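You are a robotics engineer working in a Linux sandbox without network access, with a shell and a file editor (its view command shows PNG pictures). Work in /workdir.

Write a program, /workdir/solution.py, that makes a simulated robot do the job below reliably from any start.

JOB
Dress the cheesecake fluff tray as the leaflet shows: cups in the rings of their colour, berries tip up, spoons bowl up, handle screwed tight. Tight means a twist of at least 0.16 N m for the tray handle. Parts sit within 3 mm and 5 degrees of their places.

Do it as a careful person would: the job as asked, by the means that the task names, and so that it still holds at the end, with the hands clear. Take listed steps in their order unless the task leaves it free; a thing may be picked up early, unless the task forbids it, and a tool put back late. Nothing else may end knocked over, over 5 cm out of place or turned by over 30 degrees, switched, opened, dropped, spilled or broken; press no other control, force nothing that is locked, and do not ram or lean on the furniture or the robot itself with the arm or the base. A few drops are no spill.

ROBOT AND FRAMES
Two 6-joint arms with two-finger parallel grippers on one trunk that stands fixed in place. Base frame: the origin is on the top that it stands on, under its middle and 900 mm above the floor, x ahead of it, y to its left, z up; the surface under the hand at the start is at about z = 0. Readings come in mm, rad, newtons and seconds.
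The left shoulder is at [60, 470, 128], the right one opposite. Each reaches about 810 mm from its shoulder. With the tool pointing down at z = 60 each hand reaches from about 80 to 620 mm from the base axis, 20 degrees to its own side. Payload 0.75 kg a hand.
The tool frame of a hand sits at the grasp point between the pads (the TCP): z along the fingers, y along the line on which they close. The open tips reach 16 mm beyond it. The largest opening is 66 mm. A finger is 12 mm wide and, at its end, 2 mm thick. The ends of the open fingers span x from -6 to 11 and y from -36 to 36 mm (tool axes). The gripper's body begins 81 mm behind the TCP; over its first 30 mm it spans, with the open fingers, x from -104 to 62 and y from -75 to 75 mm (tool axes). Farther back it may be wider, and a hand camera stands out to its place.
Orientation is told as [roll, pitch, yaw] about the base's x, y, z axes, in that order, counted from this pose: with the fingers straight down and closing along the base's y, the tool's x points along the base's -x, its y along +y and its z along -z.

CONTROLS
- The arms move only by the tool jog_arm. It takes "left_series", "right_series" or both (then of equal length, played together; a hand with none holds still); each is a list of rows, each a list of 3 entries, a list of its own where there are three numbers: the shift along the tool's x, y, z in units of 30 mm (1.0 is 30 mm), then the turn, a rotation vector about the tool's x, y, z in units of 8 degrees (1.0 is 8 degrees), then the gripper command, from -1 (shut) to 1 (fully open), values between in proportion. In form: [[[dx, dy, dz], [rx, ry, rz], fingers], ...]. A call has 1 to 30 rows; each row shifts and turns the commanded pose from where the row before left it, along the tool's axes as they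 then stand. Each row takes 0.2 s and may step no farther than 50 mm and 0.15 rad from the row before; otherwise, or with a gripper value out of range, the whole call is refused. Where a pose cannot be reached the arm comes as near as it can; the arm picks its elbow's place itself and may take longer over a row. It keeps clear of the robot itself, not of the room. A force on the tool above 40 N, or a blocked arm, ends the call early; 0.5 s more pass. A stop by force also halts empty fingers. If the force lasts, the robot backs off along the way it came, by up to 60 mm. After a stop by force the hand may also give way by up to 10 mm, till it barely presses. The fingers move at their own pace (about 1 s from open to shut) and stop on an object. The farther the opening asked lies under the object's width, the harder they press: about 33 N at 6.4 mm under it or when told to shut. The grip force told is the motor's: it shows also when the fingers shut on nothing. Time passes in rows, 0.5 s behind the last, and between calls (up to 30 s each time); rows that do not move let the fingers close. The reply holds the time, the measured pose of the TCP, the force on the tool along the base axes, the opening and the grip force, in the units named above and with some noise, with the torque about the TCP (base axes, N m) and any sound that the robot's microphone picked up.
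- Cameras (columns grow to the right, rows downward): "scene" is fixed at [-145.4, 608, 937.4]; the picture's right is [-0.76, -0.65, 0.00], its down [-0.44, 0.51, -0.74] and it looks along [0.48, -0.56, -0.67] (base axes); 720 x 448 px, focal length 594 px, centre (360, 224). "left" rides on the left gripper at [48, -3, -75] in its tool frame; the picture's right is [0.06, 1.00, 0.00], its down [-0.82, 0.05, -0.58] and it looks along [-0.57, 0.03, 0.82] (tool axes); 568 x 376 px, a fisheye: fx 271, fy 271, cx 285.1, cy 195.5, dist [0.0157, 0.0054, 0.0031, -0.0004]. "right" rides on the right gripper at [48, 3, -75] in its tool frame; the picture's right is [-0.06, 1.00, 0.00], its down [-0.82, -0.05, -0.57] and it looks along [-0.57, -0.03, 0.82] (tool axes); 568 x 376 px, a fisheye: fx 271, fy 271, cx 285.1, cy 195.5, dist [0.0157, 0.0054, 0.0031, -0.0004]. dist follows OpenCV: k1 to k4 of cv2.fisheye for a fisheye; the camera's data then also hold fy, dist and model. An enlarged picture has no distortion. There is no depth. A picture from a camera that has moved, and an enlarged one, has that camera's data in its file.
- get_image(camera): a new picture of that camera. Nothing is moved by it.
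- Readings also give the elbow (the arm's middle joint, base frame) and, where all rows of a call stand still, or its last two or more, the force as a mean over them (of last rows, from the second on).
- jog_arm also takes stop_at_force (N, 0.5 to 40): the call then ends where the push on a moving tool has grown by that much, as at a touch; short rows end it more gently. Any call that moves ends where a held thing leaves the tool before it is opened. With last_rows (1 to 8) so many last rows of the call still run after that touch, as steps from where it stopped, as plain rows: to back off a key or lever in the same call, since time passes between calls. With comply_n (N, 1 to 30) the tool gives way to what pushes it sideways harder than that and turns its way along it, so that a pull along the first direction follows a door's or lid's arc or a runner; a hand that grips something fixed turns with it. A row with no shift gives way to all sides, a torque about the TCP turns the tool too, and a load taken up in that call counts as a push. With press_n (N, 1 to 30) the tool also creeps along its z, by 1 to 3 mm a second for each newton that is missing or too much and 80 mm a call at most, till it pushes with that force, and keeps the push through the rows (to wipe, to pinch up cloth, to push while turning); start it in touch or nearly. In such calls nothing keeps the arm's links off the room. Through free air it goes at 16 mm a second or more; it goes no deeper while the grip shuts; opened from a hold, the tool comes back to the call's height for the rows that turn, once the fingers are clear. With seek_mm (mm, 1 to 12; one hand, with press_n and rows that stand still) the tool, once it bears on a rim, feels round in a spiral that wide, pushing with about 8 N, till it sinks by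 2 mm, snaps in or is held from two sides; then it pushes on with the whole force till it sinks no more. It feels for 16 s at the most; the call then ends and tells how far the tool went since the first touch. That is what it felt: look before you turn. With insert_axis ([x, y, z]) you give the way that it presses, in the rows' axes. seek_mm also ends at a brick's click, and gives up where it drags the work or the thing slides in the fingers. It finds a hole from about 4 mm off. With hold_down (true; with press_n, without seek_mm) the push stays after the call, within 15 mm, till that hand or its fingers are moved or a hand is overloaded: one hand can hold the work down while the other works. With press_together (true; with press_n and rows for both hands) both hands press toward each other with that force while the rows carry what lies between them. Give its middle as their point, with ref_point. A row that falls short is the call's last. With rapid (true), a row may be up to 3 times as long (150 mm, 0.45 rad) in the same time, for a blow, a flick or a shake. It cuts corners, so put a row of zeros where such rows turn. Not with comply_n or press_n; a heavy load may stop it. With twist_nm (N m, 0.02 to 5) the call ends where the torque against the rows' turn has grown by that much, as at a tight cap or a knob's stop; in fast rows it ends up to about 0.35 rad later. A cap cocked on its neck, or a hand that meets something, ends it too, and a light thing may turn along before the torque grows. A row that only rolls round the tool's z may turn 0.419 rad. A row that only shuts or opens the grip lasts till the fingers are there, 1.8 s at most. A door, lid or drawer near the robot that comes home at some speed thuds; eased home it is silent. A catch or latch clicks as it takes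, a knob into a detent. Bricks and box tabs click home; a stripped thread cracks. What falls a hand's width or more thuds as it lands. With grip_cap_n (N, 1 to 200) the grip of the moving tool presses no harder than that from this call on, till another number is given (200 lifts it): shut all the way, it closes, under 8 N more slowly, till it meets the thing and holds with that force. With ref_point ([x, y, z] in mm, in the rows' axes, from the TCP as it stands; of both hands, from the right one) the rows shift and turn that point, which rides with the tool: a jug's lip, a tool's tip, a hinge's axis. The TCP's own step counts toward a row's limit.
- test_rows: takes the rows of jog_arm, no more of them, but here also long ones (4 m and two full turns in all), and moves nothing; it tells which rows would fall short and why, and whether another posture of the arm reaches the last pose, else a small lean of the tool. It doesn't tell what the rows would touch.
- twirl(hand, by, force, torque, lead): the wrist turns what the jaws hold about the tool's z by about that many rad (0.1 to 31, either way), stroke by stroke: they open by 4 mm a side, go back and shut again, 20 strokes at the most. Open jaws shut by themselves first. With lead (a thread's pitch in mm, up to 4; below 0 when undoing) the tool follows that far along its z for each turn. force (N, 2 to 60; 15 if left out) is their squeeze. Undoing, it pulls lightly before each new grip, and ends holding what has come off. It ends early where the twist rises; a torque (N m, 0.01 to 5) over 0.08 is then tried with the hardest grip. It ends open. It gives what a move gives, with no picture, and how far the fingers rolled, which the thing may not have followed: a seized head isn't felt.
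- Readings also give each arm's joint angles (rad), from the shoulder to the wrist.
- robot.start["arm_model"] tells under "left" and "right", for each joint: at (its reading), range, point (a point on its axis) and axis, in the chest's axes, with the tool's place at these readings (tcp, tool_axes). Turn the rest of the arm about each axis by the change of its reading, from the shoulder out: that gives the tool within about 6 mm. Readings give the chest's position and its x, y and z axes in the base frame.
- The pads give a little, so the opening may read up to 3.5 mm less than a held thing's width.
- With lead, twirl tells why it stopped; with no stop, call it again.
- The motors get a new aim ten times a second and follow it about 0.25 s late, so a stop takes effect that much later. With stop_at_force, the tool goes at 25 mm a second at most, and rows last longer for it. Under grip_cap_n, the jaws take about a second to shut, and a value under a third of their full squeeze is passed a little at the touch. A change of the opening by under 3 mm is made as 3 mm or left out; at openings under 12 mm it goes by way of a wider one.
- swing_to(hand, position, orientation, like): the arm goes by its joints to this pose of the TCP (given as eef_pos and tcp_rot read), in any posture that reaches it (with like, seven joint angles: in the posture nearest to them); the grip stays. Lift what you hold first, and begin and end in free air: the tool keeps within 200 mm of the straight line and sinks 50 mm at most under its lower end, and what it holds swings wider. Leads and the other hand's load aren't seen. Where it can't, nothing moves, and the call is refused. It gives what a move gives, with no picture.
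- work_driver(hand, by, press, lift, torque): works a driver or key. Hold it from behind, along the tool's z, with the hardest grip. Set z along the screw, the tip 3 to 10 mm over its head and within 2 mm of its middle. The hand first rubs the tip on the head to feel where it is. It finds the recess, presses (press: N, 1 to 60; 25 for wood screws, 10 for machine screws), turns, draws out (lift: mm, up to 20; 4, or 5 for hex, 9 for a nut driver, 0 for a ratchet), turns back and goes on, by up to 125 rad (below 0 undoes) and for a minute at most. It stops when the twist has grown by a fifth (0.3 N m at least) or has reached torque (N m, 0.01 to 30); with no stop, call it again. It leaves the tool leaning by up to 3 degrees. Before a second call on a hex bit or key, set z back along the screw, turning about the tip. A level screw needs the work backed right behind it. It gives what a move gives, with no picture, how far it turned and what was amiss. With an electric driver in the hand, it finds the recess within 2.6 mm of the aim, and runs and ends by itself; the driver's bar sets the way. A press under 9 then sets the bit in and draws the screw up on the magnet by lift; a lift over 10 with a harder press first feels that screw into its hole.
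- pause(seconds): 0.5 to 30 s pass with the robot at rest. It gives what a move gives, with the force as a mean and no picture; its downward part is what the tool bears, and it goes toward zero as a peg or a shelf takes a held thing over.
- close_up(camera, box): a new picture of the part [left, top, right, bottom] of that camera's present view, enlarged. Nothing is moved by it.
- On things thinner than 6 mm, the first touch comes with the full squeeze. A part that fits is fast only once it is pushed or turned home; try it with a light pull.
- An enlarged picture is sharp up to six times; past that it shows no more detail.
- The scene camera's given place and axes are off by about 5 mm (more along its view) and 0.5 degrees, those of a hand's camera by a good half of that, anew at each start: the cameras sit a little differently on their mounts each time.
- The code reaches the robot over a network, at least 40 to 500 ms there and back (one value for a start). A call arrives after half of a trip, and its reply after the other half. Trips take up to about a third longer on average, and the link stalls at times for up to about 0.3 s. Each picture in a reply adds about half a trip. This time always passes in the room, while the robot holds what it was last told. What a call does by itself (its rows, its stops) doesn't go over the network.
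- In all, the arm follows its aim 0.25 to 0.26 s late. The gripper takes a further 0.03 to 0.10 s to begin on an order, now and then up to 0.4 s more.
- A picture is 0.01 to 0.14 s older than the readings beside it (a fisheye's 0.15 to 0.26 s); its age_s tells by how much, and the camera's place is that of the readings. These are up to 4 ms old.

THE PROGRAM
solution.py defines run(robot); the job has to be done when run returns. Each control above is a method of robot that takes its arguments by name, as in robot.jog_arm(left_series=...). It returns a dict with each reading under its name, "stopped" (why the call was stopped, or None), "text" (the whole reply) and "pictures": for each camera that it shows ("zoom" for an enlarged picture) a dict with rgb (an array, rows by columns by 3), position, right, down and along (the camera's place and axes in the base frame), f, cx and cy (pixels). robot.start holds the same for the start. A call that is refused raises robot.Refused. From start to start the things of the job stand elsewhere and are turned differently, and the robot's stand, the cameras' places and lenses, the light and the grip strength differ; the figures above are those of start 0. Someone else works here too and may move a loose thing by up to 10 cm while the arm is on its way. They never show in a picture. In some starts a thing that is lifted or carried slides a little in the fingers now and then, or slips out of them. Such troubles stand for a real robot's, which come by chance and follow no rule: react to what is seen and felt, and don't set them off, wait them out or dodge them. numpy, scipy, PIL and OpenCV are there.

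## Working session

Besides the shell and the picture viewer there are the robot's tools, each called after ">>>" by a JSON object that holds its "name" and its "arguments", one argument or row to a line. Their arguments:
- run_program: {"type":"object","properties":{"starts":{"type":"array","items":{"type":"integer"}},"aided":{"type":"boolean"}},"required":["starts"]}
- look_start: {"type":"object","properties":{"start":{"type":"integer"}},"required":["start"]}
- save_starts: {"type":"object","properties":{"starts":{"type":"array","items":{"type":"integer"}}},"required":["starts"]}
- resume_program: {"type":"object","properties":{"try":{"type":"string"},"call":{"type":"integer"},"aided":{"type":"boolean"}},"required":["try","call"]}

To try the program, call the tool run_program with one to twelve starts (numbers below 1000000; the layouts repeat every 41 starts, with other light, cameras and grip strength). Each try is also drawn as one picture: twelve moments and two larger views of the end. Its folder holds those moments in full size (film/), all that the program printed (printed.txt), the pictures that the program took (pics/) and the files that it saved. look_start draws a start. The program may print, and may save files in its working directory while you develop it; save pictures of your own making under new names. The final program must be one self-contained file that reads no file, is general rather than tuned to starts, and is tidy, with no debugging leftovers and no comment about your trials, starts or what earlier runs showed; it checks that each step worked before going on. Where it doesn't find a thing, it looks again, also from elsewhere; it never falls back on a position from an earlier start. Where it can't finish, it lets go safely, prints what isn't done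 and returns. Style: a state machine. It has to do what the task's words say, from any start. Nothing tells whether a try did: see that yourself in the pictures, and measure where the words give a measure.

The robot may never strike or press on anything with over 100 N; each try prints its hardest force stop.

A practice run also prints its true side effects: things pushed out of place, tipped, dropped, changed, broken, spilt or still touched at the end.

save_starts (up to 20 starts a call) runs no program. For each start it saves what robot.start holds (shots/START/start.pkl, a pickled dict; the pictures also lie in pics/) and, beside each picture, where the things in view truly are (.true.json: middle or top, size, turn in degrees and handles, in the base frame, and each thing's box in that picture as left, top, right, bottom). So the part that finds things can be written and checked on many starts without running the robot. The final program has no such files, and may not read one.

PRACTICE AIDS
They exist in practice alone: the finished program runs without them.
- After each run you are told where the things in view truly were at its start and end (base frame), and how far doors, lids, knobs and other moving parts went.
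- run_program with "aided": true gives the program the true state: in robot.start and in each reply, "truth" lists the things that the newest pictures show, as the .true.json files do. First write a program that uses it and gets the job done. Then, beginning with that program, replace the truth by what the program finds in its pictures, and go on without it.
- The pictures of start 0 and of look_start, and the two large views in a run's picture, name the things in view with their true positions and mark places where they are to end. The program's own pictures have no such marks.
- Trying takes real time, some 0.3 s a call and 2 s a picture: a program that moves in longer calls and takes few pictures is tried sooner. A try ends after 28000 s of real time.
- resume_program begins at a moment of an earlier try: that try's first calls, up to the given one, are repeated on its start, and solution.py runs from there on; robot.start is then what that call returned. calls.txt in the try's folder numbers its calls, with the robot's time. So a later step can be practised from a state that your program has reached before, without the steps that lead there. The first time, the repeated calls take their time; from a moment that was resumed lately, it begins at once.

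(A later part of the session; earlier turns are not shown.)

```bash
cd /workdir && cat src/70_job.py dev/trace.py; ls src
```

```text
# ---------------------------------------------------------------- the job

class Job:
    """The state machine. Each state is a method that gives the next state, or None at the end."""

    ATTEMPTS = 5        # tries at one seat
    SEARCHES = 5        # searches for one part
    INSPECTIONS = 4
    # azimuth from the arm's side and tilt of the hand in degrees, its distance back and its height
    SURVEY_POSES = [(0, 0, 0, 250), (90, 0, 40, 220), (55, 15, 60, 220), (90, 30, 50, 200), (30, 30, 40, 200),
                    (55, 45, 20, 190), (140, 0, 0, 220), (200, -25, 0, 240), (120, 0, 20, 220), (55, 20, 70, 260)]

    def __init__(self, robot):
        self.robot = robot
        self.arms = [Arm(robot, "right"), Arm(robot, "left")]
        self.table = None
        self.part = self.seat = None    # the part being handled and its seat; no seat while it is only stood up
        self.grasp = self.goal = None   # the tool's pose on the part, and the part's pose where it is to go
        self.held = None                # the part's pose on the tool while it is held
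        self.surveys = self.inspections = self.troubles = 0
        self.tight = False

    def run(self):
        state = self.survey
        while state:
            try:
                state = state()
            except (Trouble, self.robot.Refused) as trouble:
                print("In %s: %s." % (state.__name__, trouble))
                self.troubles += 1
                state = self.recover if self.troubles < 40 else None
        self.report()

    # ---- moving about

    def room(self, arm, *without):
        other = self.arms[arm is self.arms[0]]
        body = np.vstack([carried(other.pose, hand_spheres(other.opening)), arm_spheres(other.chain, other.angles)])
        if self.table is None or not self.table.parts:
            return Room(BOARD + 95, spheres=body)
        return Room(BOARD, [post(*solid) for solid in self.table.solids(*without)], body)

    def try_go(self, arm, goal):
        """Moves the hand, with what it holds, clear of everything to a pose. Tells whether there was a way."""
        spheres, load = hand_spheres(arm.opening), []
        if self.held is not None and arm is self.part.arm:
            spheres, load = np.vstack([spheres, carried(self.held, self.part.spheres())]), [self.part]
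        room = self.room(arm, *load)
        poses = room.route(arm, goal, spheres) if room.along([goal], spheres) > 0 and arm.reaches(goal) else None
        if poses:
            arm.move(*poses)
        return bool(poses)

    def go(self, arm, goal):
        if not self.try_go(arm, goal):
            raise Trouble("no clear way for the %s hand" % arm.side)

    def park(self, arm):
        pose = hand_at(np.array([300.0, arm.sign * 370.0, 300.0]), -0.4 * arm.sign, 0.0)
        if span(arm.pose[:3, 3], pose[:3, 3]) > 20 or arm.pose[2, 3] < 280:
            self.go(arm, pose)

    def call_in(self, arm):
        """Sends the other arm out of this one's way."""
        self.park(self.arms[arm is self.arms[0]])

    def watch(self, arm, points, stations, count):
        """Enlarged pictures of the points from the first stations (turn, slant, distance) that can be reached."""
        middle, views = np.mean(points, 0), []
        for turn, slant, distance in stations:
            azimuth = bearing(middle - arm.chain.shoulder) + arm.sign * np.radians(turn)
            if len(views) < count and self.try_go(arm, vantage(arm, middle, azimuth, np.radians(slant), distance)):
                views.append(arm.look_at(points))
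        return views

    # ---- getting to know the place

    def survey(self):
        """Finds the tray, calibrates each arm on it and takes stock of the parts on that arm's side."""
        self.table, self.surveys = None, self.surveys + 1
        table, overviews = None, {}
        for arm in self.arms:
            self.call_in(arm)
            tray = self.calibrate(arm, table.tray if table else self.find_tray(arm), first=table is None)
            if table is None:
                table = Table(tray)
                table.lay_seats(flavours([tint(arm.survey_views, apply(tray, well + 26 * around(24)))
                                          for well in WELLS]))
            overviews[arm] = self.overview(arm, tray, [(-35, 240), (75, 330), (-35, 330)])
        self.table = table
        for kind in (Cup, Berry, Handle, Spoon):
            self.take_stock(kind, overviews)
        return self.choose

    def find_tray(self, arm):
        for x, y in [(320, 40), (320, -120), (320, 200), (420, 40), (230, 40), (320, 330)]:
            if self.try_go(arm, frame([x, arm.sign * y, 300], hand_rotation(-0.5 * arm.sign, -0.1))):
                view = arm.look()
                pose = spot_tray(view)
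                if pose is not None:
                    pose, _, share = fit_tray(view, pose)
                    if share > 0.4:
                        return frame([*view.hit(view.project(pose[:3, 3]), DECK)], upright(pose)[:3, :3])
        raise Trouble("the tray is not to be seen")

    def calibrate(self, arm, tray, first):
        """Fits the arm's errors to views of the tray. The first arm also fixes where the tray stands."""
        sightings, arm.survey_views = [], []
        for azimuth, tilt, back, height in self.SURVEY_POSES:
            azimuth = -arm.sign * np.radians(azimuth)
            place = np.array([tray[0, 3] - 20, tray[1, 3] + arm.sign * 50, height]) - heading(azimuth) * back
            if not self.try_go(arm, frame(place, hand_rotation(azimuth, np.radians(tilt)))):
                continue
            view = arm.look()
            arm.survey_views.append(view)
            seen = spot_tray(view)
            if seen is not None:
                sixths = np.round(wrap(bearing(tray[:3, 0]) - bearing(seen[:3, 0])) / (np.pi / 3))
                seen, information, share = fit_tray(view, spun(seen, sixths * np.pi / 3))
                if share > 0.4:
                    sightings.append(sighting(view, tray, seen, information))
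                    arm.chain.calibrate(sightings, None)
        if len(sightings) < 5:
            raise Trouble("the %s camera saw too little of the tray" % arm.side)
        fingers = fit_fingers(arm.survey_views, arm.chain.mount)
        misfits = arm.chain.calibrate(sightings, fingers)
        if np.sum(misfits > 6) > 1:
            raise Trouble("the %s camera's views of the tray disagree" % arm.side)
        if first:
            shift = frame(-arm.chain.errors[6:9] * [1, 1, 0])
            tray = shift @ tray
            arm.chain.calibrate([(angles, shift @ pose, weight) for angles, pose, weight in sightings], fingers)
        for view in arm.survey_views:
            view.pose = arm.chain.real(view.angles)[0] @ arm.chain.real_mount()
            view.hand = arm.chain.real(view.angles)[0]
        return tray

    def overview(self, arm, tray, places):
        """Pictures of the arm's side of the board from places (ahead, aside) of the tray."""
        poses = [frame([tray[0, 3] + ahead, tray[1, 3] + arm.sign * aside, 320], hand_rotation(0.0, np.radians(-10)))
                 for ahead, aside in places]
        return [arm.look() for pose in poses if self.try_go(arm, pose)]

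    def take_stock(self, kind, overviews):
        """Adds the parts of one kind to the table, with more pictures from elsewhere while some are missing."""
        table, parts = self.table, []
        for more in ([], [(20, 190), (60, 260)], [(-90, 280), (20, 400)]):
            found = []
            for arm, views in overviews.items():
                if more:
                    self.call_in(arm)
                    views += self.overview(arm, table.tray, more)
                centre = table.tray[:3, 3] + [0, arm.sign * 290, 0]
                poses = table.find_standing(kind, views, centre, (180, 180))
                if kind.stand:
                    poses = self.look_closer(arm, kind, [pose for score, pose in poses[:8] if score > 0.3])
                found += [(score, arm, pose) for score, pose in poses if score > kind.sure]
            parts = [kind(arm, pose) for _, arm, pose in sorted(found, key=lambda entry: -entry[0])[:kind.count]]
            if len(parts) == kind.count:
                break
        table.parts += parts
        if kind.stand:
            table.stands += [(kind.stand, part.pose) for part in parts]
        if kind is Cup:
            top = np.vstack([radius * around(16) for radius in (8, 14, 20)]) + UP * 64
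            for part, name in zip(parts, flavours([tint(overviews[p.arm], apply(p.pose, top)) for p in parts])):
                part.flavour = name

    def look_closer(self, arm, kind, poses):
        """(score, pose) for slim parts in their stands, from enlarged pictures."""
        found = []
        while poses:
            group = [pose for pose in poses if span(pose[:3, 3], poses[0][:3, 3]) < 190]
            poses = [pose for pose in poses if span(pose[:3, 3], poses[0][:3, 3]) >= 190]
            self.call_in(arm)
            points = [apply(pose, UP * height) for pose in group for height in (0, kind.shape.height)]
            views = self.watch(arm, points, [(0, 35, 250), (-35, 30, 250), (30, 30, 270), (0, 15, 280)], 2)
            for pose in group:
                doubt = covariance([3, 3, 0.5], [0.01, 0.01, 0.2])
                pose, _, score = observe(views, [(kind.shape, pose), (kind.stand, pose)], pose, doubt,
                                         self.table.solids())
                found.append((score, upright(pose)))
        return found

    # ---- one part after the other

    def choose(self):
        """Picks the next seat in the leaflet's order, the farthest first, and the part for it."""
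        table = self.table
        for self.part in table.parts:
            if self.part.lost and self.part.searches < self.SEARCHES:
                return self.search
        for kind in (Cup, Spoon, Berry, Handle):
            pairs = [(seat, part) for seat in table.seats for part in table.parts
                     if seat.kind is kind and isinstance(part, kind) and part.flavour == seat.flavour
                     and not (seat.part or part.seat or part.lost) and seat.attempts < self.ATTEMPTS
                     and (seat.rests_on is None or seat.rests_on.part)]
            if pairs:
                self.seat, self.part = min(pairs, key=self.urgency)
                self.seat.attempts += 1
                return self.approach
        return self.finish

    def urgency(self, pair):
        seat, part = pair
        spot, shoulder = self.table.spot(seat), part.arm.chain.shoulder
        return span(part.middle, spot) > 20, -round(span(spot, shoulder)), span(part.middle, shoulder)

    def plan(self):
        """Chooses how to take the part and how to turn it, so that the hand is clear at both ends."""
        part, arm = self.part, self.part.arm
        room = self.room(arm, part)
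        grasps = [(2.0 * rank, hand_at(UP * part.pinch, azimuth, np.radians(tilt)))
                  for rank, tilt in enumerate(part.tilts) for azimuth in part.azimuths]
        goal = frame(self.table.spot(self.seat), part.pose[:3, :3])
        goals = [goal] if part.shape.flat else [spun(goal, azimuth) for azimuth in part.azimuths]
        below = self.seat.rests_on.part if self.seat.rests_on else None
        there = self.room(arm, part, below)
        takes = [(penalty, part.pose @ grasp, grasp) for penalty, grasp in grasps]
        for _, _, grasp in room.postures(arm, takes, part.opening, max(part.hover[1], part.lift)):
            puts = [(0.0, goal @ grasp, goal) for goal in goals]
            for _, _, goal in there.postures(arm, puts, part.release, max(part.hover[1], part.over)):
                return grasp, goal
        raise Trouble("no way to bring the %s to its seat" % part.name)

    def hover_over(self, pose):
        back, up = self.part.hover
        return shifted(pose, UP * up - back * unit(np.cross(pose[:3, 1], UP)))

    def picture_of(self, pose, *points):
        """A picture from the working hand of the part at this pose, and of more points."""
        shape = self.part.shape
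        if isinstance(self.part, Cup):
            return self.part.arm.look()
        return self.part.arm.look_at(np.vstack([apply(pose, shape.mesh.reshape(-1, 3)), *points]), 25)

    def approach(self):
        """Brings the open hand near the part and sees exactly where it stands."""
        part, arm, table = self.part, self.part.arm, self.table
        self.call_in(arm)
        self.grasp, self.goal = self.plan()
        if abs(arm.opening - part.opening) > 2:
            arm.set_opening(part.opening)
        self.go(arm, self.hover_over(part.pose @ self.grasp))
        view = self.picture_of(part.pose)
        stands = [(shape, part.pose) for shape, pose in table.stands if span(pose[:3, 3], part.pose[:3, 3]) < 6]
        others = [solid for solid in table.solids(part) if not stands or span(solid[1][:3, 3], part.pose[:3, 3]) > 6]
        spread = 1.0 if part.shape.flat and not stands else 2.5
        doubt = covariance([spread, spread, 1.3], [0.005, 0.005, 0] if stands else [part.sway, part.sway, 0])
        fit = Fit(view, [(part.shape, part.pose)] + stands, part.pose, doubt, others)
        if fit.score < part.sure:
            print("The %s is not where it was." % part.name)
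            part.lost = True
            self.seat.attempts -= 1
            return self.choose
        part.pose = upright(fit.pose)
        return self.grip

    def grip(self):
        """Takes the part and lifts it."""
        part, arm = self.part, self.part.arm
        grasp = part.pose @ self.grasp
        arm.move(shifted(grasp, UP * 0.7 * part.hover[1]), grasp, stride=12)
        arm.settle(grasp, within=(0.7, 0.7, 1.2))
        arm.set_opening(0, part.force)
        if not part.widths[0] < arm.opening < part.widths[1]:
            raise Trouble("the fingers did not close on the %s" % part.name)
        held = invert(arm.pose) @ part.pose
        self.held = shifted(held, [0, -apply(held, UP * part.pinch)[1], 0])
        arm.move(arm.aimed(shifted(grasp, UP * part.lift)), stride=10)
        return self.carry

    def carry(self):
        """Brings the part over its seat and sees how it sits in the fingers and where the seat lies."""
        part, arm, table = self.part, self.part.arm, self.table
        self.go(arm, shifted(self.goal, UP * part.over) @ invert(self.held))
        spot = table.spot(self.seat)
        view = self.picture_of(arm.pose @ self.held, spot + 22 * around(4))
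        pose, pinch = view.hand @ self.held, frame(apply(view.hand, PINCH))
        axes = rot(UP * bearing(np.cross(view.hand[:3, 1], UP)))
        for growth in (1.0, 2.5):
            doubt = covariance(*part.slide, axes) * growth ** 2
            fit = Fit(view, [(part.shape, pose)], pinch, doubt, table.solids(part))
            if fit.score > part.sure:
                break
        else:
            raise Trouble("the %s is not in the fingers as it was taken" % part.name)
        pose = fit.pose @ invert(pinch) @ pose
        self.held = invert(view.hand) @ pose
        seen = table.sight_tray(view, spot, table.loose(part) + [(part.shape, pose)])
        if seen is None:
            raise Trouble("the tray is not where it was")
        self.goal = frame(apply(seen, spot), self.goal[:3, :3])
        return self.lower

    def lower(self):
        """Lowers the part into its seat, and makes sure that it went all the way."""
        part, arm, foot = self.part, self.part.arm, self.held[:3, 3]
        put = self.goal @ invert(self.held)
        arm.move(arm.aimed(shifted(put, UP * part.low), foot), stride=12)
        arm.settle(shifted(put, UP * part.low), foot, (0.6, 0.6, 2.5))
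        for depth in part.depths:
            arm.move(arm.aimed(shifted(put, UP * depth), foot), stride=4.5, free=False)
            if arm.miss(put, foot)[2] > max(depth, 0) + 4:
                raise Trouble("the %s does not go into its seat" % part.name)
        if part.stand:
            self.touch_down(put)
        return self.release

    def touch_down(self, put):
        """Lowers the part till it bears on its seat's floor, then eases off."""
        arm, foot = self.part.arm, self.held[:3, 3]
        for depth in (-3.0, -6.0, -9.0, -12.0):
            arm.move(arm.aimed(shifted(put, UP * depth), foot), stride=4.5, free=False)
            if arm.miss(put, foot)[2] > depth + 1.6:
                break
        arm.move(shifted(arm.pose, -UP * 0.3), free=False)

    def release(self):
        part, arm = self.part, self.part.arm
        arm.set_opening(part.release)
        part.pose, self.held = self.goal, None
        if isinstance(part, Handle):
            return self.screw
        pose = arm.pose
        arm.move(shifted(pose, UP * 0.7 * part.hover[1]), self.hover_over(pose), stride=12)
        return self.check

    def check(self):
        """Looks whether the part sits as it should; if not it is taken up again."""
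        part, seat = self.part, self.seat
        view = self.picture_of(part.pose, self.table.spot(seat) + 30 * around(4))
        if self.sits_well(part, seat, view):
            part.seat, seat.part = seat, part
        return self.choose

    def sits_well(self, part, seat, view):
        table = self.table
        spot = table.spot(seat)
        seen = table.sight_tray(view, spot, table.loose())
        place = frame(apply(np.eye(4) if seen is None else seen, spot), upright(part.pose)[:3, :3])
        if part.shape.flat:
            doubt = covariance([1.5, 0.3, 0.3], [0.004, 0.08, 0.0], place[:3, :3])
        else:
            doubt = covariance([2.0, 2.0, 0.5], [0.02, 0.02, 0.0])
        fit = Fit(view, [(part.shape, place)], place, doubt, table.solids(part))
        middle = UP * part.shape.height / 2
        offset = span(apply(fit.pose, middle), apply(place, middle))
        part.pose = frame(spot + fit.pose[:3, 3] - place[:3, 3], place[:3, :3])
        part.lost = fit.score < part.sure
        if part.lost or offset > part.tolerance or lean(fit.pose) > np.radians(3.5):
            print("The %s does not sit right (%.1f mm, %.1f degrees off)." % (seat, offset, np.degrees(lean(fit.pose))))
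            return False
        return True

    # ---- the handle

    def screw(self):
        """Turns the handle down with a light grip, stroke by stroke, then tightens it with a firm one."""
        part, arm = self.part, self.part.arm
        grasp = part.pose @ invert(frame([0, 0, 0], invert(part.pose)[:3, :3] @ part.pose[:3, :3])) @ self.grasp
        axis = part.pose[:3, 3] * [1, 1, 0]
        azimuth, tilt = bearing(np.cross(grasp[:3, 1], UP)), lean(grasp @ frame([0, 0, 0], HAND_DOWN))
        height = part.pose[2, 3] + part.pinch - 2

        def cone(*angles):
            return [hand_at(axis + UP * height, azimuth + np.radians(angle), tilt) for angle in angles]

        angle = 0
        for stroke in range(16):
            arm.move(*cone(*np.arange(angle, 56, 10), 55))
            arm.settle(*cone(55), within=(0.6, 0.6, 1.5))
            angle = -55
            if stroke < 11:
                arm.set_opening(0, 8)
                arm.move(*cone(*np.arange(50, -56, -5)), free=False)
            else:
                arm.set_opening(0)
                for angle in range(45, -56, -10):
                    arm.move(*cone(angle + 5, angle), free=False)
                    self.tight = arm.twist() > 0.26
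                    if self.tight:
                        break
            arm.set_opening(part.release)
            if self.tight:
                break
        pose = arm.pose
        arm.move(shifted(pose, UP * 0.7 * part.hover[1]), self.hover_over(pose), stride=12)
        part.seat, self.seat.part = self.seat, part
        return self.choose

    # ---- when something goes wrong

    def search(self):
        """Looks for a part that is not where it was."""
        part, arm = self.part, self.part.arm
        part.searches += 1
        self.call_in(arm)
        centre = np.array([*part.middle[:2], BOARD])
        views = self.watch(arm, centre + 130 * around(4), [(0, 5, 300), (40, 15, 300), (-40, 15, 300), (0, 25, 320)], 3)
        found = self.table.find_standing(type(part), views, centre, (135, 135), part)
        if found and found[0][0] > part.sure:
            part.pose, part.lost = found[0][1], False
        return self.choose

    def recover(self):
        if self.table is None:
            return self.survey if self.surveys < 3 else None
        part, arm = self.part, self.part.arm
        arm.set_opening(part.opening)
        if self.held is not None:
            part.pose, self.held = arm.pose @ self.held, None
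        part.lost = True
        arm.move(shifted(arm.pose, UP * 40))
        return self.choose

    def finish(self):
        for arm in self.arms:
            self.park(arm)

    def report(self):
        seats = self.table.seats if self.table else []
        undone = [str(seat) for seat in seats if not seat.part] + ["tightening the handle"] * (not self.tight)
        print("Not done: %s." % ", ".join(undone if seats else ["anything"]) if undone else "The tray is dressed.")


def run(robot):
    Job(robot).run()


# ---- development only: tracing
import pickle as _pickle, traceback as _tb, time as _time
np.set_printoptions(precision=1, suppress=True, linewidth=220)
LOG = []; NOTES = []; TRUTH = {}
class Tap:
    def __init__(s, robot): s.robot = robot; s.Refused = robot.Refused; s.start = s.strip('start', {}, robot.start)
    def strip(s, name, k, r):
        r = dict(r)
        if name not in ('get_image', 'close_up', 'start'): r['pictures'] = {}
        LOG.append(dict(name=name, args=k, reply=r)); r = dict(r); r.pop('truth', None); return r
    def __getattr__(s, name):
        return lambda **k: s.strip(name, k, getattr(s.robot, name)(**k))
def note(*a):
    NOTES.append((len(LOG) - 1, ' '.join(str(np.round(x, 2)) if isinstance(x, (float, np.floating)) else str(x) for x in a)))
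_print = print
def print(*a): note('>>', *a); _print('[%d]' % (len(LOG) - 1), *a)
def truth_near(name, p):
    for e in reversed(LOG):
        if e['name'] in ('get_image', 'close_up'):
            T = [t for t in e['reply'].get('truth') or [] if t['name'].endswith(name)]
            t = min(T, key=lambda t: np.linalg.norm(t['centre'] - p)) if T else None
            return t if t and np.linalg.norm(t['centre'] - p) < 25 else None
FITS = []; _init = Fit.__init__
def _fit(s, view, parts, pose, doubt, others=()):
    _init(s, view, parts, pose, doubt, others)
    if STATE[0] not in ('survey', 'search'):
        o = s.outline(); FITS.append(dict(n=view.n, state=STATE[0], pixels=o.pixels, score=s.score))
        note('   fit', len(parts), '%.2f/%.2f' % (s.score, s.shown), difference(s.pose, pose) * [1, 1, 1, 57, 57, 57])
Fit.__init__ = _fit; STATE = ['']
_view = Arm._view
def _v(s, picture):
    v = _view(s, picture); v.n = len(LOG) - 1; LOG[-1]['view'] = dict(pose=v.pose, hand=v.hand, opening=v.opening, state=STATE[0]); return v
Arm._view = _v
def _wrap(name):
    f = getattr(Job, name)
    def g(job):
        STATE[0] = name; t = _time.process_time(); p = job.part
        note(name, p.name if p else '', p.pose[:3, 3] if p and name in ('approach', 'search') else '')
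        r = f(job); p = job.part; dt = _time.process_time() - t
        if dt > 4: note('   cpu', dt)
        if name == 'survey': note('   tray', job.table.tray[:3, 3], [s.flavour for s in job.table.seats[:6]], [(q.name, q.flavour, q.pose[:2, 3].round().tolist(), round(np.degrees(bearing(q.pose[:3, 0])))) for q in job.table.parts])
        if name in ('grip',): note('   width', p.arm.opening, p.arm.reply[p.arm.side + '_grip_force'], 'tilt', np.degrees(np.arccos(-p.arm.pose[2, 2])))
        if name == 'lower': d = difference(p.arm.pose @ job.held, job.goal); note('   miss', d * [1, 1, 1, 57, 57, 57], p.arm.reply[p.arm.side + '_contact_force'])
        if name in ('check', 'search', 'approach'):
            t = truth_near(p.name, p.middle); note('   believed', p.middle, 'true', t and (t['centre'], t['yaw'], t['tilt']))
        return r
    g.__name__ = name; setattr(Job, name, g)
for _n in 'survey approach grip carry lower release check screw search recover finish inspect put_back'.split():
    if hasattr(Job, _n): _wrap(_n)
def epilogue(job, tap):
    pass
def run(robot):
    tap = Tap(robot); job = Job(tap)
    try: job.run(); epilogue(job, tap)
    except BaseException: print(_tb.format_exc()[-1500:])
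    _pickle.dump((LOG, FITS), open('log.pkl', 'wb'))
    open('notes.txt', 'w').write('\n'.join('%d %s' % n for n in NOTES))
10_geometry.py
20_view.py
30_arm.py
40_tray.py
45_shapes.py
50_room.py
60_parts.py
70_job.py
```

>>> {"name": "run_program", "arguments": {
  "starts": [0],
  "aided": true
}}

```text
start 0: the program ran to its end; ended at 1491 s after 632 calls; force stops 0; side effects: none; picture: runs/021_start0/film.png
truly, at the start (base frame, mm): round serving tray middle [325.0, -10.0, 87.0], turned -90.0 degrees; vanilla fluff cup middle [430.0, 310.0, 98.0], turned -90.0 degrees; strawberry fluff cup middle [335.0, 205.0, 98.0], turned -90.0 degrees; cocoa fluff cup middle [240.0, 310.0, 98.0], turned -90.0 degrees; vanilla fluff cup middle [240.0, 205.0, 98.0], turned -90.0 degrees; strawberry fluff cup middle [335.0, 310.0, 98.0], turned -90.0 degrees; cocoa fluff cup middle [430.0, 205.0, 98.0], turned -90.0 degrees; tasting spoon middle [435.0, -194.0, 116.0], turned -90.0 degrees; tasting spoon middle [435.0, -228.0, 116.0], turned -90.0 degrees; tasting spoon middle [435.0, -262.0, 116.0], turned -90.0 degrees; tasting spoon middle [435.0, -296.0, 116.0], turned -90.0 degrees; tasting spoon middle [435.0, -330.0, 116.0], turned -90.0 degrees; tasting spoon middle [435.0, -364.0, 116.0], turned -90.0 degrees; garnish berry middle [345.0, -211.0, 81.0], turned -90.0 degrees; garnish berry middle [345.0, -272.0, 81.0], turned -20.0 degrees; garnish berry middle [345.0, -334.0, 81.0], turned 50.0 degrees
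truly, at the end (base frame, mm): round serving tray middle [324.0, -11.0, 87.0], turned -90.0 degrees; vanilla fluff cup middle [326.0, 69.0, 107.0], turned -140.0 degrees; strawberry fluff cup middle [255.0, 28.0, 107.0], turned -120.0 degrees; cocoa fluff cup middle [240.0, 310.0, 98.0], turned -90.0 degrees; vanilla fluff cup middle [324.0, -92.0, 107.0], turned -100.0 degrees; strawberry fluff cup middle [394.0, -52.0, 107.0], turned -130.0 degrees; cocoa fluff cup middle [394.0, 28.0, 107.0], turned -100.0 degrees; tasting spoon middle [272.0, -101.0, 134.0], turned -97.0 degrees; tasting spoon middle [376.0, -100.0, 134.0], turned -95.0 degrees; tasting spoon middle [219.0, -12.0, 134.0], turned -93.0 degrees; tasting spoon middle [427.0, -13.0, 134.0], turned -93.0 degrees; tasting spoon middle [273.0, 81.0, 134.0], turned -92.0 degrees; tasting spoon middle [376.0, 80.0, 134.0], turned -89.0 degrees; garnish berry middle [394.0, -49.0, 150.0], turned -90.0 degrees; garnish berry middle [345.0, -274.0, 81.0], turned -17.0 degrees; garnish berry middle [345.0, -334.0, 81.0], turned 50.0 degrees
[86] In approach: no clear way for the left hand.
[94] In approach: no clear way for the left hand.
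[102] In approach: no clear way for the left hand.
[110] In approach: no clear way for the left hand.
[118] In approach: no clear way for the left hand.
[126] In approach: no clear way for the left hand.
[224] The spoon does not sit right (2.1 mm, 1.7 degrees off).
[257] The spoon does not sit right (5.3 mm, 7.6 degrees off).
[321] The berry is not where it was.
[329] The berry is not where it was.
[337] The berry is not where it was.
[345] The berry is not where it was.
[353] The berry is not where it was.
[361] The berry is not where it was.
[361] In approach: no clear way for the right hand.
[369] In approach: no clear way for the right hand.
[377] In approach: no clear way for the right hand.
[385] In approach: no clear way for the right hand.
[393] In approach: no clear way for the right hand.
[401] In approach: no clear way for the right hand.
[414] In lower: the berry does not go into its seat.
[432] In carry: no clear way for the right hand.
[447] In carry: no clear way for the right hand.
[462] In carry: no clear way for the right hand.
[472] The berry is not where it was.
[480] The berry is not where it was.
[488] The berry is not where it was.
[490] The berry is not where it was.
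[498] The berry is not where it was.
[506] The berry is not where it was.
[514] The berry is not where it was.
[536] The berry does not sit right (2.8 mm, 0.6 degrees off).
[632] Not done: cocoa cup, berry, berry, berry, berry, berry.
```

View /workdir/runs/021_start0/film.png

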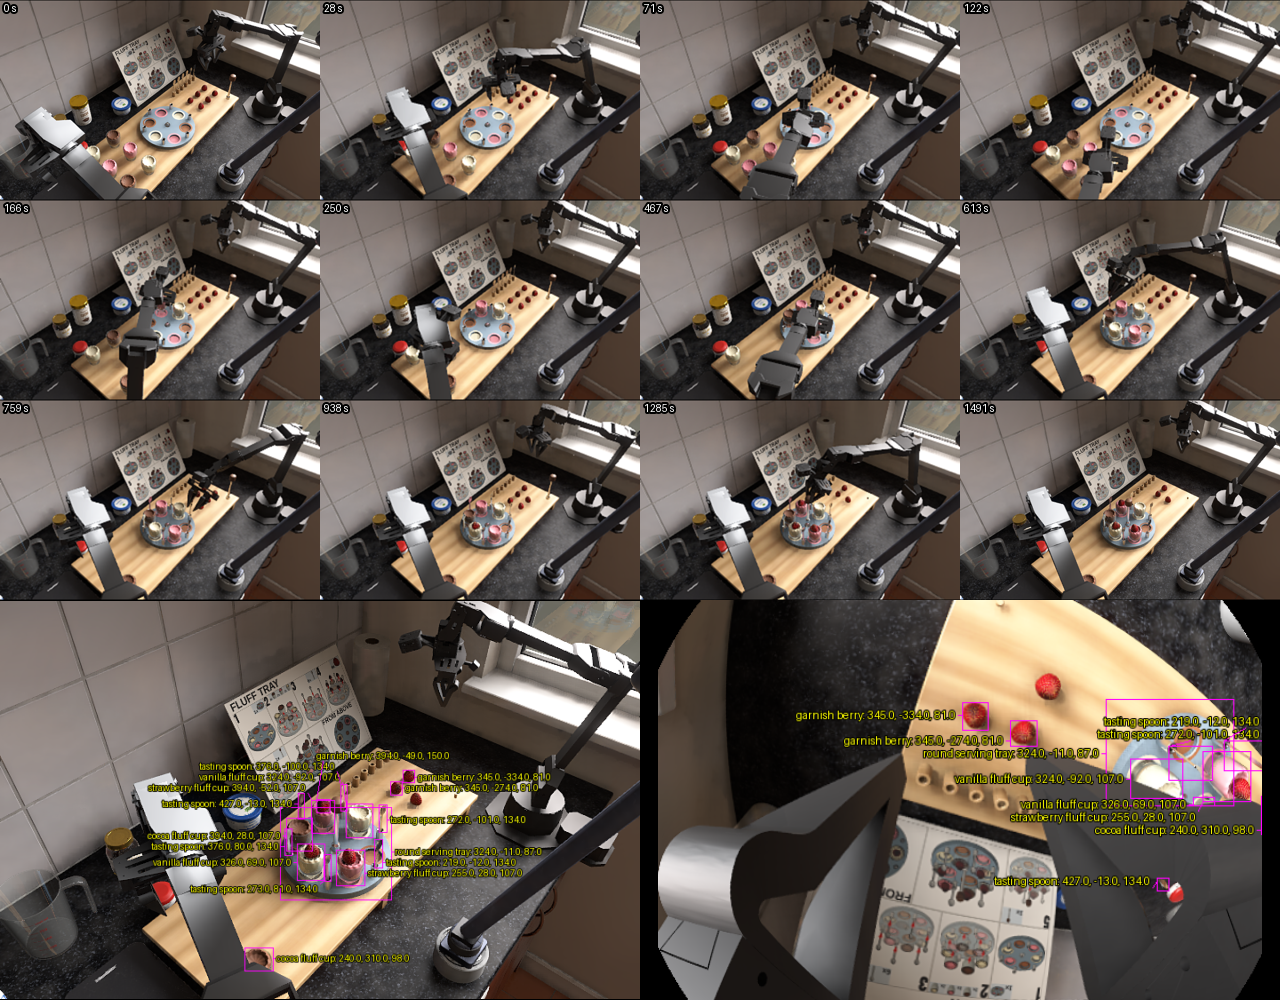

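```bash
cd /workdir && ls runs/021_start0 && cat runs/021_start0/notes.txt | cut -c1-400 | head -330
```

```text
calls.txt
film
film.png
log.pkl
notes.txt
pics
printed.txt
solution.py
0 survey  
55    cpu 30.35
55    tray [324.2 -13.2  82. ] ['cocoa', 'vanilla', 'strawberry', 'cocoa', 'vanilla', 'strawberry'] [('cup', 'cocoa', [243.0, 308.0], 0), ('cup', 'strawberry', [338.0, 307.0], 0), ('cup', 'vanilla', [433.0, 307.0], 0), ('cup', 'cocoa', [434.0, 201.0], 0), ('cup', 'vanilla', [242.0, 206.0], 0), ('cup', 'strawberry', [337.0, 204.0], 0), ('berry', None, [279.0, -213.0], 0), ('berry', None, [278.0, -2
55 approach cup [242.1 206.4  63.7]
58    fit 1 0.61/1.00 [-0.  -4.1 -0.4  0.2 -0.1  0. ]
58    believed [242.1 202.3  96.6] true ([240.0, 205.0, 98.0], -90.0, 0)
58 grip cup 
64    width 54.7 32.8 tilt 32.88
64 carry cup 
66    fit 1 0.59/0.99 [-0.   0.7  0.4  0.3 -0.2 -0. ]
66    fit 7 0.75/0.29 [ 0.2  0.5  0.6  0.1 -0.1  0. ]
66    cpu 4.09
66 lower cup 
69    miss [ 0.3 -1.5  0.6  0.3  0.2  0. ] [1.1, -2.4, 10.0]
69 release cup 
71 check cup 
72    fit 7 0.69/0.30 [0.3 0.8 0.6 0.  0.  0.1]
72    fit 1 0.54/0.91 [ 1.4 -3.3 -0.2 -1.8 -1.   0. ]
72    believed [324.3 -96.5 106.1] true ([325.0, -91.0, 107.0], -100.0, 0)
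72 approach cup [337.7 307.5  63.6]
74    fit 1 0.58/1.00 [ 1.   0.3 -1.4  0.6  0.1 -0. ]
74    believed [338.6 307.8  95.6] true ([335.0, 310.0, 98.0], -90.0, 0)
74 grip cup 
77    width 55.0 32.1 tilt 32.52
77 carry cup 
79    fit 1 0.60/1.00 [ 0.1  0.3  2.   0.4 -0.3 -0. ]
79    fit 8 0.58/0.29 [ 0.1  0.9  0.5 -0.1 -0.1  0. ]
79    cpu 5.89
79 lower cup 
83    miss [ 0.7 -1.4  0.8  0.3  0.2  0.1] [0.9, -0.5, 9.5]
83 release cup 
85 check cup 
86    fit 8 0.55/0.32 [ 0.3  0.6 -0.3  0.  -0.1 -0. ]
86    fit 1 0.58/0.90 [ 1.8 -2.  -0.4  0.5 -0.8  0. ]
86    believed [394.7 -56.3 105.9] true ([395.0, -51.0, 107.0], -130.0, 0)
86 approach cup [242.7 307.8  63.9]
86 >> In approach: no clear way for the left hand.
86 recover cup 
88 search cup [242.7 307.8  63.9]
94    believed [243.6 308.2  96.7] true ([240.0, 310.0, 98.0], -90.0, 0)
94 approach cup [243.6 308.2  63.4]
94 >> In approach: no clear way for the left hand.
94 recover cup 
96 search cup [243.6 308.2  63.4]
102    believed [243.5 308.   96.7] true ([240.0, 310.0, 98.0], -90.0, 0)
102 approach cup [243.5 308.   63.4]
102 >> In approach: no clear way for the left hand.
102 recover cup 
104 search cup [243.5 308.   63.4]
110    believed [243.5 308.1  96.7] true ([240.0, 310.0, 98.0], -90.0, 0)
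110 approach cup [243.5 308.1  63.4]
110 >> In approach: no clear way for the left hand.
110 recover cup 
112 search cup [243.5 308.1  63.4]
118    believed [243.4 307.8  96.7] true ([240.0, 310.0, 98.0], -90.0, 0)
118 approach cup [243.4 307.8  63.4]
118 >> In approach: no clear way for the left hand.
118 recover cup 
120 search cup [243.4 307.8  63.4]
126    believed [243.4 308.1  96.7] true ([240.0, 310.0, 98.0], -90.0, 0)
126 approach cup [243.4 308.1  63.4]
126 >> In approach: no clear way for the left hand.
126 recover cup 
128 approach cup [433.5 200.8  64. ]
130    fit 1 0.61/1.00 [-1.2  0.5  0.7  0.3 -0.6  0. ]
130    believed [432.3 201.3  97.9] true ([430.0, 205.0, 98.0], -90.0, 0)
130 grip cup 
133    width 54.7 33.1 tilt 32.43
133 carry cup 
135    fit 1 0.57/0.99 [ 0.4 -0.  -0.8  0.8  0.  -0. ]
135    fit 8 0.66/0.19 [-0.3  0.7 -0.  -0.2  0.1  0.1]
135    cpu 4.36
135 lower cup 
140    miss [ 0.6 -0.4  0.2  0.6  0.1 -0.2] [0.9, -1.9, 5.4]
140 release cup 
142 check cup 
143    fit 8 0.61/0.26 [ 0.3  0.8 -0.3  0.  -0.3 -0.1]
143    fit 1 0.62/0.90 [ 1.4 -1.  -0.5  0.8 -0.3 -0. ]
143    believed [395.6  24.7 105.8] true ([395.0, 29.0, 107.0], -100.0, 0)
143 approach cup [336.7 203.9  63.6]
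145    fit 1 0.59/1.00 [ 0.9 -2.  -0.4  0.4 -0.  -0. ]
145    believed [337.7 201.9  96.5] true ([335.0, 205.0, 98.0], -90.0, 0)
145 grip cup 
148    width 55.0 33.1 tilt 32.89
148 carry cup 
150    fit 1 0.58/1.00 [ 0.1  0.2  0.9  0.4 -0.3 -0. ]
150    fit 7 0.67/0.43 [-0.1  0.1  0.1 -0.3 -0.2 -0.1]
150    cpu 5.44
150 lower cup 
155    miss [ 0.  -1.2  0.5  0.4 -0.2  0.2] [0.4, -0.2, 6.8]
155 release cup 
157 check cup 
158    fit 7 0.62/0.54 [ 0.2  0.2 -0.3  0.1 -0.2  0. ]
158    fit 1 0.57/0.90 [ 1.2 -2.5 -0.9  0.4 -0.4 -0. ]
158    believed [256.8  25.4 105.4] true ([256.0, 29.0, 107.0], -120.0, 0)
158 approach cup [433.5 306.5  64. ]
160    fit 1 0.50/1.00 [-0.1  0.2  0.5  0.3 -0.3 -0. ]
160    believed [433.4 306.8  97.8] true ([430.0, 310.0, 98.0], -90.0, 0)
160 grip cup 
165    width 55.0 33.6 tilt 32.37
165 carry cup 
167    fit 1 0.63/1.00 [ 0.2  0.4  0.5  0.3 -0.5  0. ]
167    fit 9 0.61/0.51 [-0.1  0.6  0.1 -0.  -0.  -0.1]
167    cpu 5.98
167 lower cup 
171    miss [ 1.2 -0.3  0.6  0.5 -0.3  0.1] [0.1, -1.5, 8.9]
171 release cup 
173 check cup 
174    fit 9 0.54/0.63 [ 0.1  0.5 -0.4  0.2 -0.1  0. ]
174    fit 1 0.61/0.91 [ 2.1 -1.9 -0.1 -1.4 -1.  -0. ]
174    believed [327.6  64.9 106.2] true ([326.0, 70.0, 107.0], -140.0, 0)
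174 approach spoon [ 430.2 -370.7   63.9]
178    fit 2 0.53/1.00 [-0.3 -0.9  2.3 -0.2  0.1 -0. ]
178    believed [ 429.9 -371.6  117.6] true ([435.0, -364.0, 116.0], -90.0, 2)
178 grip spoon 
181    width 1.6 33.0 tilt 47.88
181 carry spoon 
183    fit 1 0.63/0.82 [ 0.2  0.  -0.3  0.   0.9  0. ]
183    fit 6 0.45/0.00 [-1.  -2.8  3.  -0.4 -0.   0. ]
183    cpu 5.09
183 lower spoon 
188    miss [ 1.8  1.6 -0.5  0.2  0.5 -0. ] [-2.2, -2.7, 5.1]
188 release spoon 
190 check spoon 
191    fit 6 0.43/0.00 [-0.3 -0.7  1.2 -0.2 -0.6  0. ]
191    fit 1 0.50/0.68 [ 1.4  0.   0.  -0.  -1.2 -0. ]
191    believed [379.1  76.  133.8] true ([377.0, 81.0, 134.0], -89.0, 2)
191 approach spoon [ 430.8 -336.2   63.9]
193    fit 2 0.54/0.92 [-0.8 -0.4  1.7 -0.   0.4  0. ]
193    cpu 4.62
193    believed [ 429.9 -336.6  117. ] true ([435.0, -330.0, 116.0], -90.0, 2)
193 grip spoon 
196    width 1.6 33.2 tilt 48.12
196 carry spoon 
198    fit 1 0.65/0.83 [-0.4  0.  -1.   0.  -0.1 -0. ]
198    fit 6 0.52/0.00 [-0.1  0.3 -0.8 -1.4 -0.3  0.1]
198    cpu 5.69
198 lower spoon 
203    miss [ 1.4  0.4  1.3  0.6 -0.2 -0.1] [0.4, -3.5, 4.8]
203 release spoon 
205 check spoon 
206    fit 6 0.44/0.00 [-0.9  0.1  1.5 -0.5  0.3 -0.5]
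206    fit 1 0.58/0.68 [ 1.6 -0.1 -0.  -0.1 -0.9 -0. ]
206    believed [275.2  77.6 133.8] true ([273.0, 82.0, 134.0], -92.0, 2)
206 approach spoon [ 431.  -302.3   64.1]
208    fit 2 0.53/0.92 [ 0.2  2.3  0.5  0.  -0.1 -0. ]
208    cpu 4.03
208    believed [ 431.2 -300.   115.9] true ([435.0, -296.0, 116.0], -90.0, 2)
208 grip spoon 
212    width 1.3 32.8 tilt 47.87
212 carry spoon 
214    fit 1 0.63/0.83 [-0.6 -0.  -1.5 -0.1 -0.4  0. ]
214    fit 6 0.50/0.00 [-1.4 -0.8  2.1 -0.6 -0.1 -0.2]
214    cpu 5.75
214 lower spoon 
221    miss [ 1.4  1.8 -0.4  0.2 -0.9 -0.1] [-4.0, -1.4, 0.6]
221 release spoon 
223 check spoon 
224    fit 6 0.49/0.08 [-0.5 -1.9  2.1 -0.1  0.5  0.5]
224    fit 1 0.52/0.77 [-0.5  0.  -0.  -0.1 -1.7  0. ]
224 >> The spoon does not sit right (2.1 mm, 1.7 degrees off).
224    believed [427.7 -14.9 133.8] true ([427.0, -10.0, 134.0], -92.0, 2)
224 approach spoon [427.7 -14.9  82.5]
226    fit 1 0.51/0.81 [-0.6 -0.3  1.6  2.9 -1.7  0. ]
226    believed [427.1 -15.1 135.4] true ([427.0, -10.0, 134.0], -92.0, 2)
226 grip spoon 
231    width 1.6 32.4 tilt 47.79
231 carry spoon 
233    fit 1 0.66/0.85 [-0.7 -0.  -0.2 -0.   0.1 -0. ]
233    fit 6 0.53/0.00 [-0.7 -1.4  3.8 -0.6 -0.3 -0.4]
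233 lower spoon 
238    miss [ 1.1  2.  -2.7  0.8  0.2 -0.4] [-2.5, -2.6, 3.8]
238 release spoon 
240 check spoon 
241    fit 6 0.48/0.08 [-0.2 -1.9  2.2 -0.1  0.5  0.4]
241    fit 1 0.54/0.76 [-1.   0.  -0.   0.1  0.8  0. ]
241    believed [427.2 -14.8 133.8] true ([428.0, -12.0, 134.0], -93.0, 2)
241 approach spoon [ 431.7 -267.9   64.1]
243    fit 2 0.50/0.92 [-0.5  0.1  1.2 -0.  -0.   0. ]
243    believed [ 431.1 -267.8  116.6] true ([435.0, -262.0, 116.0], -90.0, 2)
243 grip spoon 
248    width 1.6 32.8 tilt 47.85
248 carry spoon 
250    fit 1 0.65/0.84 [ 0.5 -0.  -0.3  0.1  0.8 -0. ]
250    fit 5 0.58/0.00 [ 0.1 -0.9  0.2 -0.2  0.  -0. ]
250 lower spoon 
254    miss [-0.1  1.  -0.5  0.6  0.5 -0.1] [-0.1, -2.3, 5.3]
254 release spoon 
256 check spoon 
257    fit 5 0.62/0.21 [ 0.1 -0.8 -0.1 -0.2 -0.2 -0.1]
257    fit 1 0.58/0.72 [ 1.5 -0.1 -0.  -0.5 -7.5 -0. ]
257 >> The spoon does not sit right (5.3 mm, 7.6 degrees off).
257    believed [221.7 -11.7 133.8] true ([216.0, -9.0, 133.0], -95.0, 8)
257 approach spoon [221.7 -11.7  82.5]
259    fit 1 0.39/0.72 [-1.8  0.  -0.1  0.7 -5.2 -0. ]
259    believed [219.9 -11.7 133.7] true ([216.0, -9.0, 133.0], -95.0, 8)
259 grip spoon 
264    width 1.3 33.1 tilt 47.28
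264 carry spoon 
266    fit 1 0.67/0.83 [ 0.6  0.1  1.6  0.1  0.5 -0. ]
266    fit 5 0.59/0.00 [ 0.  -0.9  0.4 -0.3  0.   0. ]
266 lower spoon 
270    miss [ 0.3  0.7  0.1  0.7  0.7 -0.1] [2.4, 1.3, 4.4]
270 release spoon 
272 check spoon 
273    fit 5 0.62/0.22 [ 0.1 -0.6 -0.4 -0.2 -0.2 -0.2]
273    fit 1 0.64/0.72 [-1.   0.1  0.   0.   0.3 -0. ]
273    believed [219.2 -11.5 133.8] true ([220.0, -11.0, 134.0], -93.0, 2)
273 approach spoon [ 432.2 -233.7   64.1]
275    fit 2 0.52/0.92 [-0.4 -0.3  1.3 -0.   0.1  0. ]
275    believed [ 431.7 -234.   116.7] true ([435.0, -228.0, 116.0], -90.0, 2)
275 grip spoon 
278    width 1.3 32.8 tilt 48.12
278 carry spoon 
280    fit 1 0.68/0.84 [-0.5 -0.  -0.6 -0.  -0.2 -0. ]
280    fit 6 0.52/0.44 [ 0.1 -0.1  0.2 -0.1  0.2 -0.1]
280 lower spoon 
284    miss [ 1.3  0.6  0.2  0.4 -0.6 -0.6] [1.4, -2.1, 7.0]
284 release spoon 
286 check spoon 
287    fit 6 0.47/0.72 [ 0.3 -1.   0.5 -0.   0.4  0.1]
287    fit 1 0.54/0.86 [-1.   0.1  0.1  0.   0.5 -0. ]
287    believed [ 373.8 -104.   133.9] true ([377.0, -99.0, 134.0], -95.0, 2)
287 approach spoon [ 432.4 -199.1   64. ]
289    fit 2 0.54/0.93 [-0.1  0.2  0.8 -0.  -0.1  0. ]
289    believed [ 432.3 -198.9  116.1] true ([435.0, -194.0, 116.0], -90.0, 2)
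289 grip spoon 
293    width 1.3 33.0 tilt 47.7
293 carry spoon 
295    fit 1 0.68/0.83 [-0.6  0.  -0.8 -0.  -0.1 -0. ]
295    fit 5 0.59/0.50 [-0.  -0.4 -0.2 -0.   0.1  0. ]
295    cpu 5.35
295 lower spoon 
299    miss [ 1.   1.2 -0.6  0.6 -0.3 -0.6] [-1.8, -2.8, 5.1]
299 release spoon 
301 check spoon 
302    fit 5 0.53/0.75 [ 0.1 -0.4 -0.1 -0.1  0.2 -0.2]
302    fit 1 0.59/0.74 [-0.3  0.   0.1  0.   0.2  0. ]
302    believed [ 270.5 -102.4  133.9] true ([273.0, -99.0, 134.0], -97.0, 1)
302 approach berry [ 276.8 -337.    63.9]
305    fit 1 0.52/1.00 [ 1.4 -2.4  2.1 -0.3  0.4 -0. ]
305    cpu 4.55
305    believed [ 278.2 -339.4   82.1] true None
305 grip berry 
309    width 26.2 4.7 tilt 37.9
309 carry berry 
311    fit 1 0.66/0.80 [-0.2  0.3 -2.  -0.   0.   0. ]
311    fit 10 0.46/0.00 [-0.4 -0.4  1.  -0.1 -0.2 -0.4]
311    cpu 5.1
311 lower berry 
315    miss [-0.4  0.2  0.  -0.   0.3  0.3] [0.9, 2.2, 3.0]
315 release berry 
317 check berry 
318    fit 10 0.50/0.00 [-0.4 -0.4  1.  -0.2 -0.1 -0.3]
318    fit 1 0.61/0.73 [-1.2  0.1  0.7 -0.8  0.2 -0. ]
318    believed [324.3  66.8 150.4] true None
318 approach berry [ 278.2 -274.8   64. ]
321    fit 1 0.44/1.00 [ 3.3 -0.3 -1.7 -0.8  0.4  0. ]
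321 >> The berry is not where it was.
321    cpu 6.77
321    believed [ 278.2 -274.8   80.1] true None
321 search berry [ 278.2 -274.8   64. ]
327    believed [ 278.2 -274.4   80.1] true None
327 approach berry [ 278.2 -274.4   64. ]
329    fit 1 0.45/1.00 [ 3.4 -0.8 -1.1 -0.8  0.4  0. ]
329 >> The berry is not where it was.
329    cpu 4.31
329    believed [ 278.2 -274.4   80.1] true None
329 search berry [ 278.2 -274.4   64. ]
335    cpu 4.07
335    believed [ 278.1 -274.8   80.1] true None
335 approach berry [ 278.1 -274.8   64. ]
337    fit 1 0.46/1.00 [ 3.7 -0.4 -1.5 -0.8  0.4 -0. ]
337 >> The berry is not where it was.
337    cpu 4.6
337    believed [ 278.1 -274.8   80.1] true None
337 search berry [ 278.1 -274.8   64. ]
343    believed [ 278.1 -274.8   80.1] true None
343 approach berry [ 278.1 -274.8   64. ]
345    fit 1 0.47/1.00 [ 4.2 -0.5 -1.7 -0.7  0.3 -0. ]
345 >> The berry is not where it was.
345    cpu 4.47
345    believed [ 278.1 -274.8   80.1] true None
345 search berry [ 278.1 -274.8   64. ]
351    believed [ 278.1 -274.5   80.1] true None
351 approach berry [ 278.1 -274.5   64. ]
353    fit 1 0.47/1.00 [ 4.1 -0.9 -1.6 -0.8  0.4 -0. ]
353 >> The berry is not where it was.
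353    cpu 4.36
353    believed [ 278.1 -274.5   80.1] true None
353 search berry [ 278.1 -274.5   64. ]
359    believed [ 278.5 -274.6   80.1] true None
359 approach berry [ 278.5 -274.6   64. ]
361    fit 1 0.45/1.00 [ 3.2 -0.5 -1.5 -0.8  0.3 -0. ]
361 >> The berry is not where it was.
361    believed [ 278.5 -274.6   80.1] true None
361 approach berry [ 339.8 -338.7   63.9]
361 >> In approach: no clear way for the right hand.
361 recover berry 
363 search berry [ 339.8 -338.7   63.9]
369    believed [ 339.6 -338.5   80.1] true ([345.0, -334.0, 81.0], 50.0, 0)
369 approach berry [ 339.6 -338.5   63.9]
369 >> In approach: no clear way for the right hand.
369 recover berry 
371 search berry [ 339.6 -338.5   63.9]
377    believed [ 340.  -338.3   80.1] true ([345.0, -334.0, 81.0], 50.0, 0)
377 approach berry [ 340.  -338.3   63.9]
377 >> In approach: no clear way for the right hand.
377 recover berry 
379 search berry [ 340.  -338.3   63.9]
385    believed [ 339.6 -338.5   80. ] true ([345.0, -334.0, 81.0], 50.0, 0)
385 approach berry [ 339.6 -338.5   63.9]
385 >> In approach: no clear way for the right hand.
385 recover berry 
387 search berry [ 339.6 -338.5   63.9]
393    believed [ 339.6 -338.6   80. ] true ([345.0, -334.0, 81.0], 50.0, 0)
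393 approach berry [ 339.6 -338.6   63.9]
393 >> In approach: no clear way for the right hand.
393 recover berry 
395 search berry [ 339.6 -338.6   63.9]
401    believed [ 339.5 -338.4   80.1] true ([345.0, -334.0, 81.0], 50.0, 0)
401 approach berry [ 339.5 -338.4   63.9]
401 >> In approach: no clear way for the right hand.
401 recover berry 
403 approach berry [ 279.4 -213.5   64. ]
405    fit 1 0.56/1.00 [-3.2  0.3  2.   0.3 -0.1 -0. ]
405    believed [ 276.1 -213.1   82.1] true None
405 grip berry 
409    width 26.2 4.2 tilt 37.96
409 carry berry 
```

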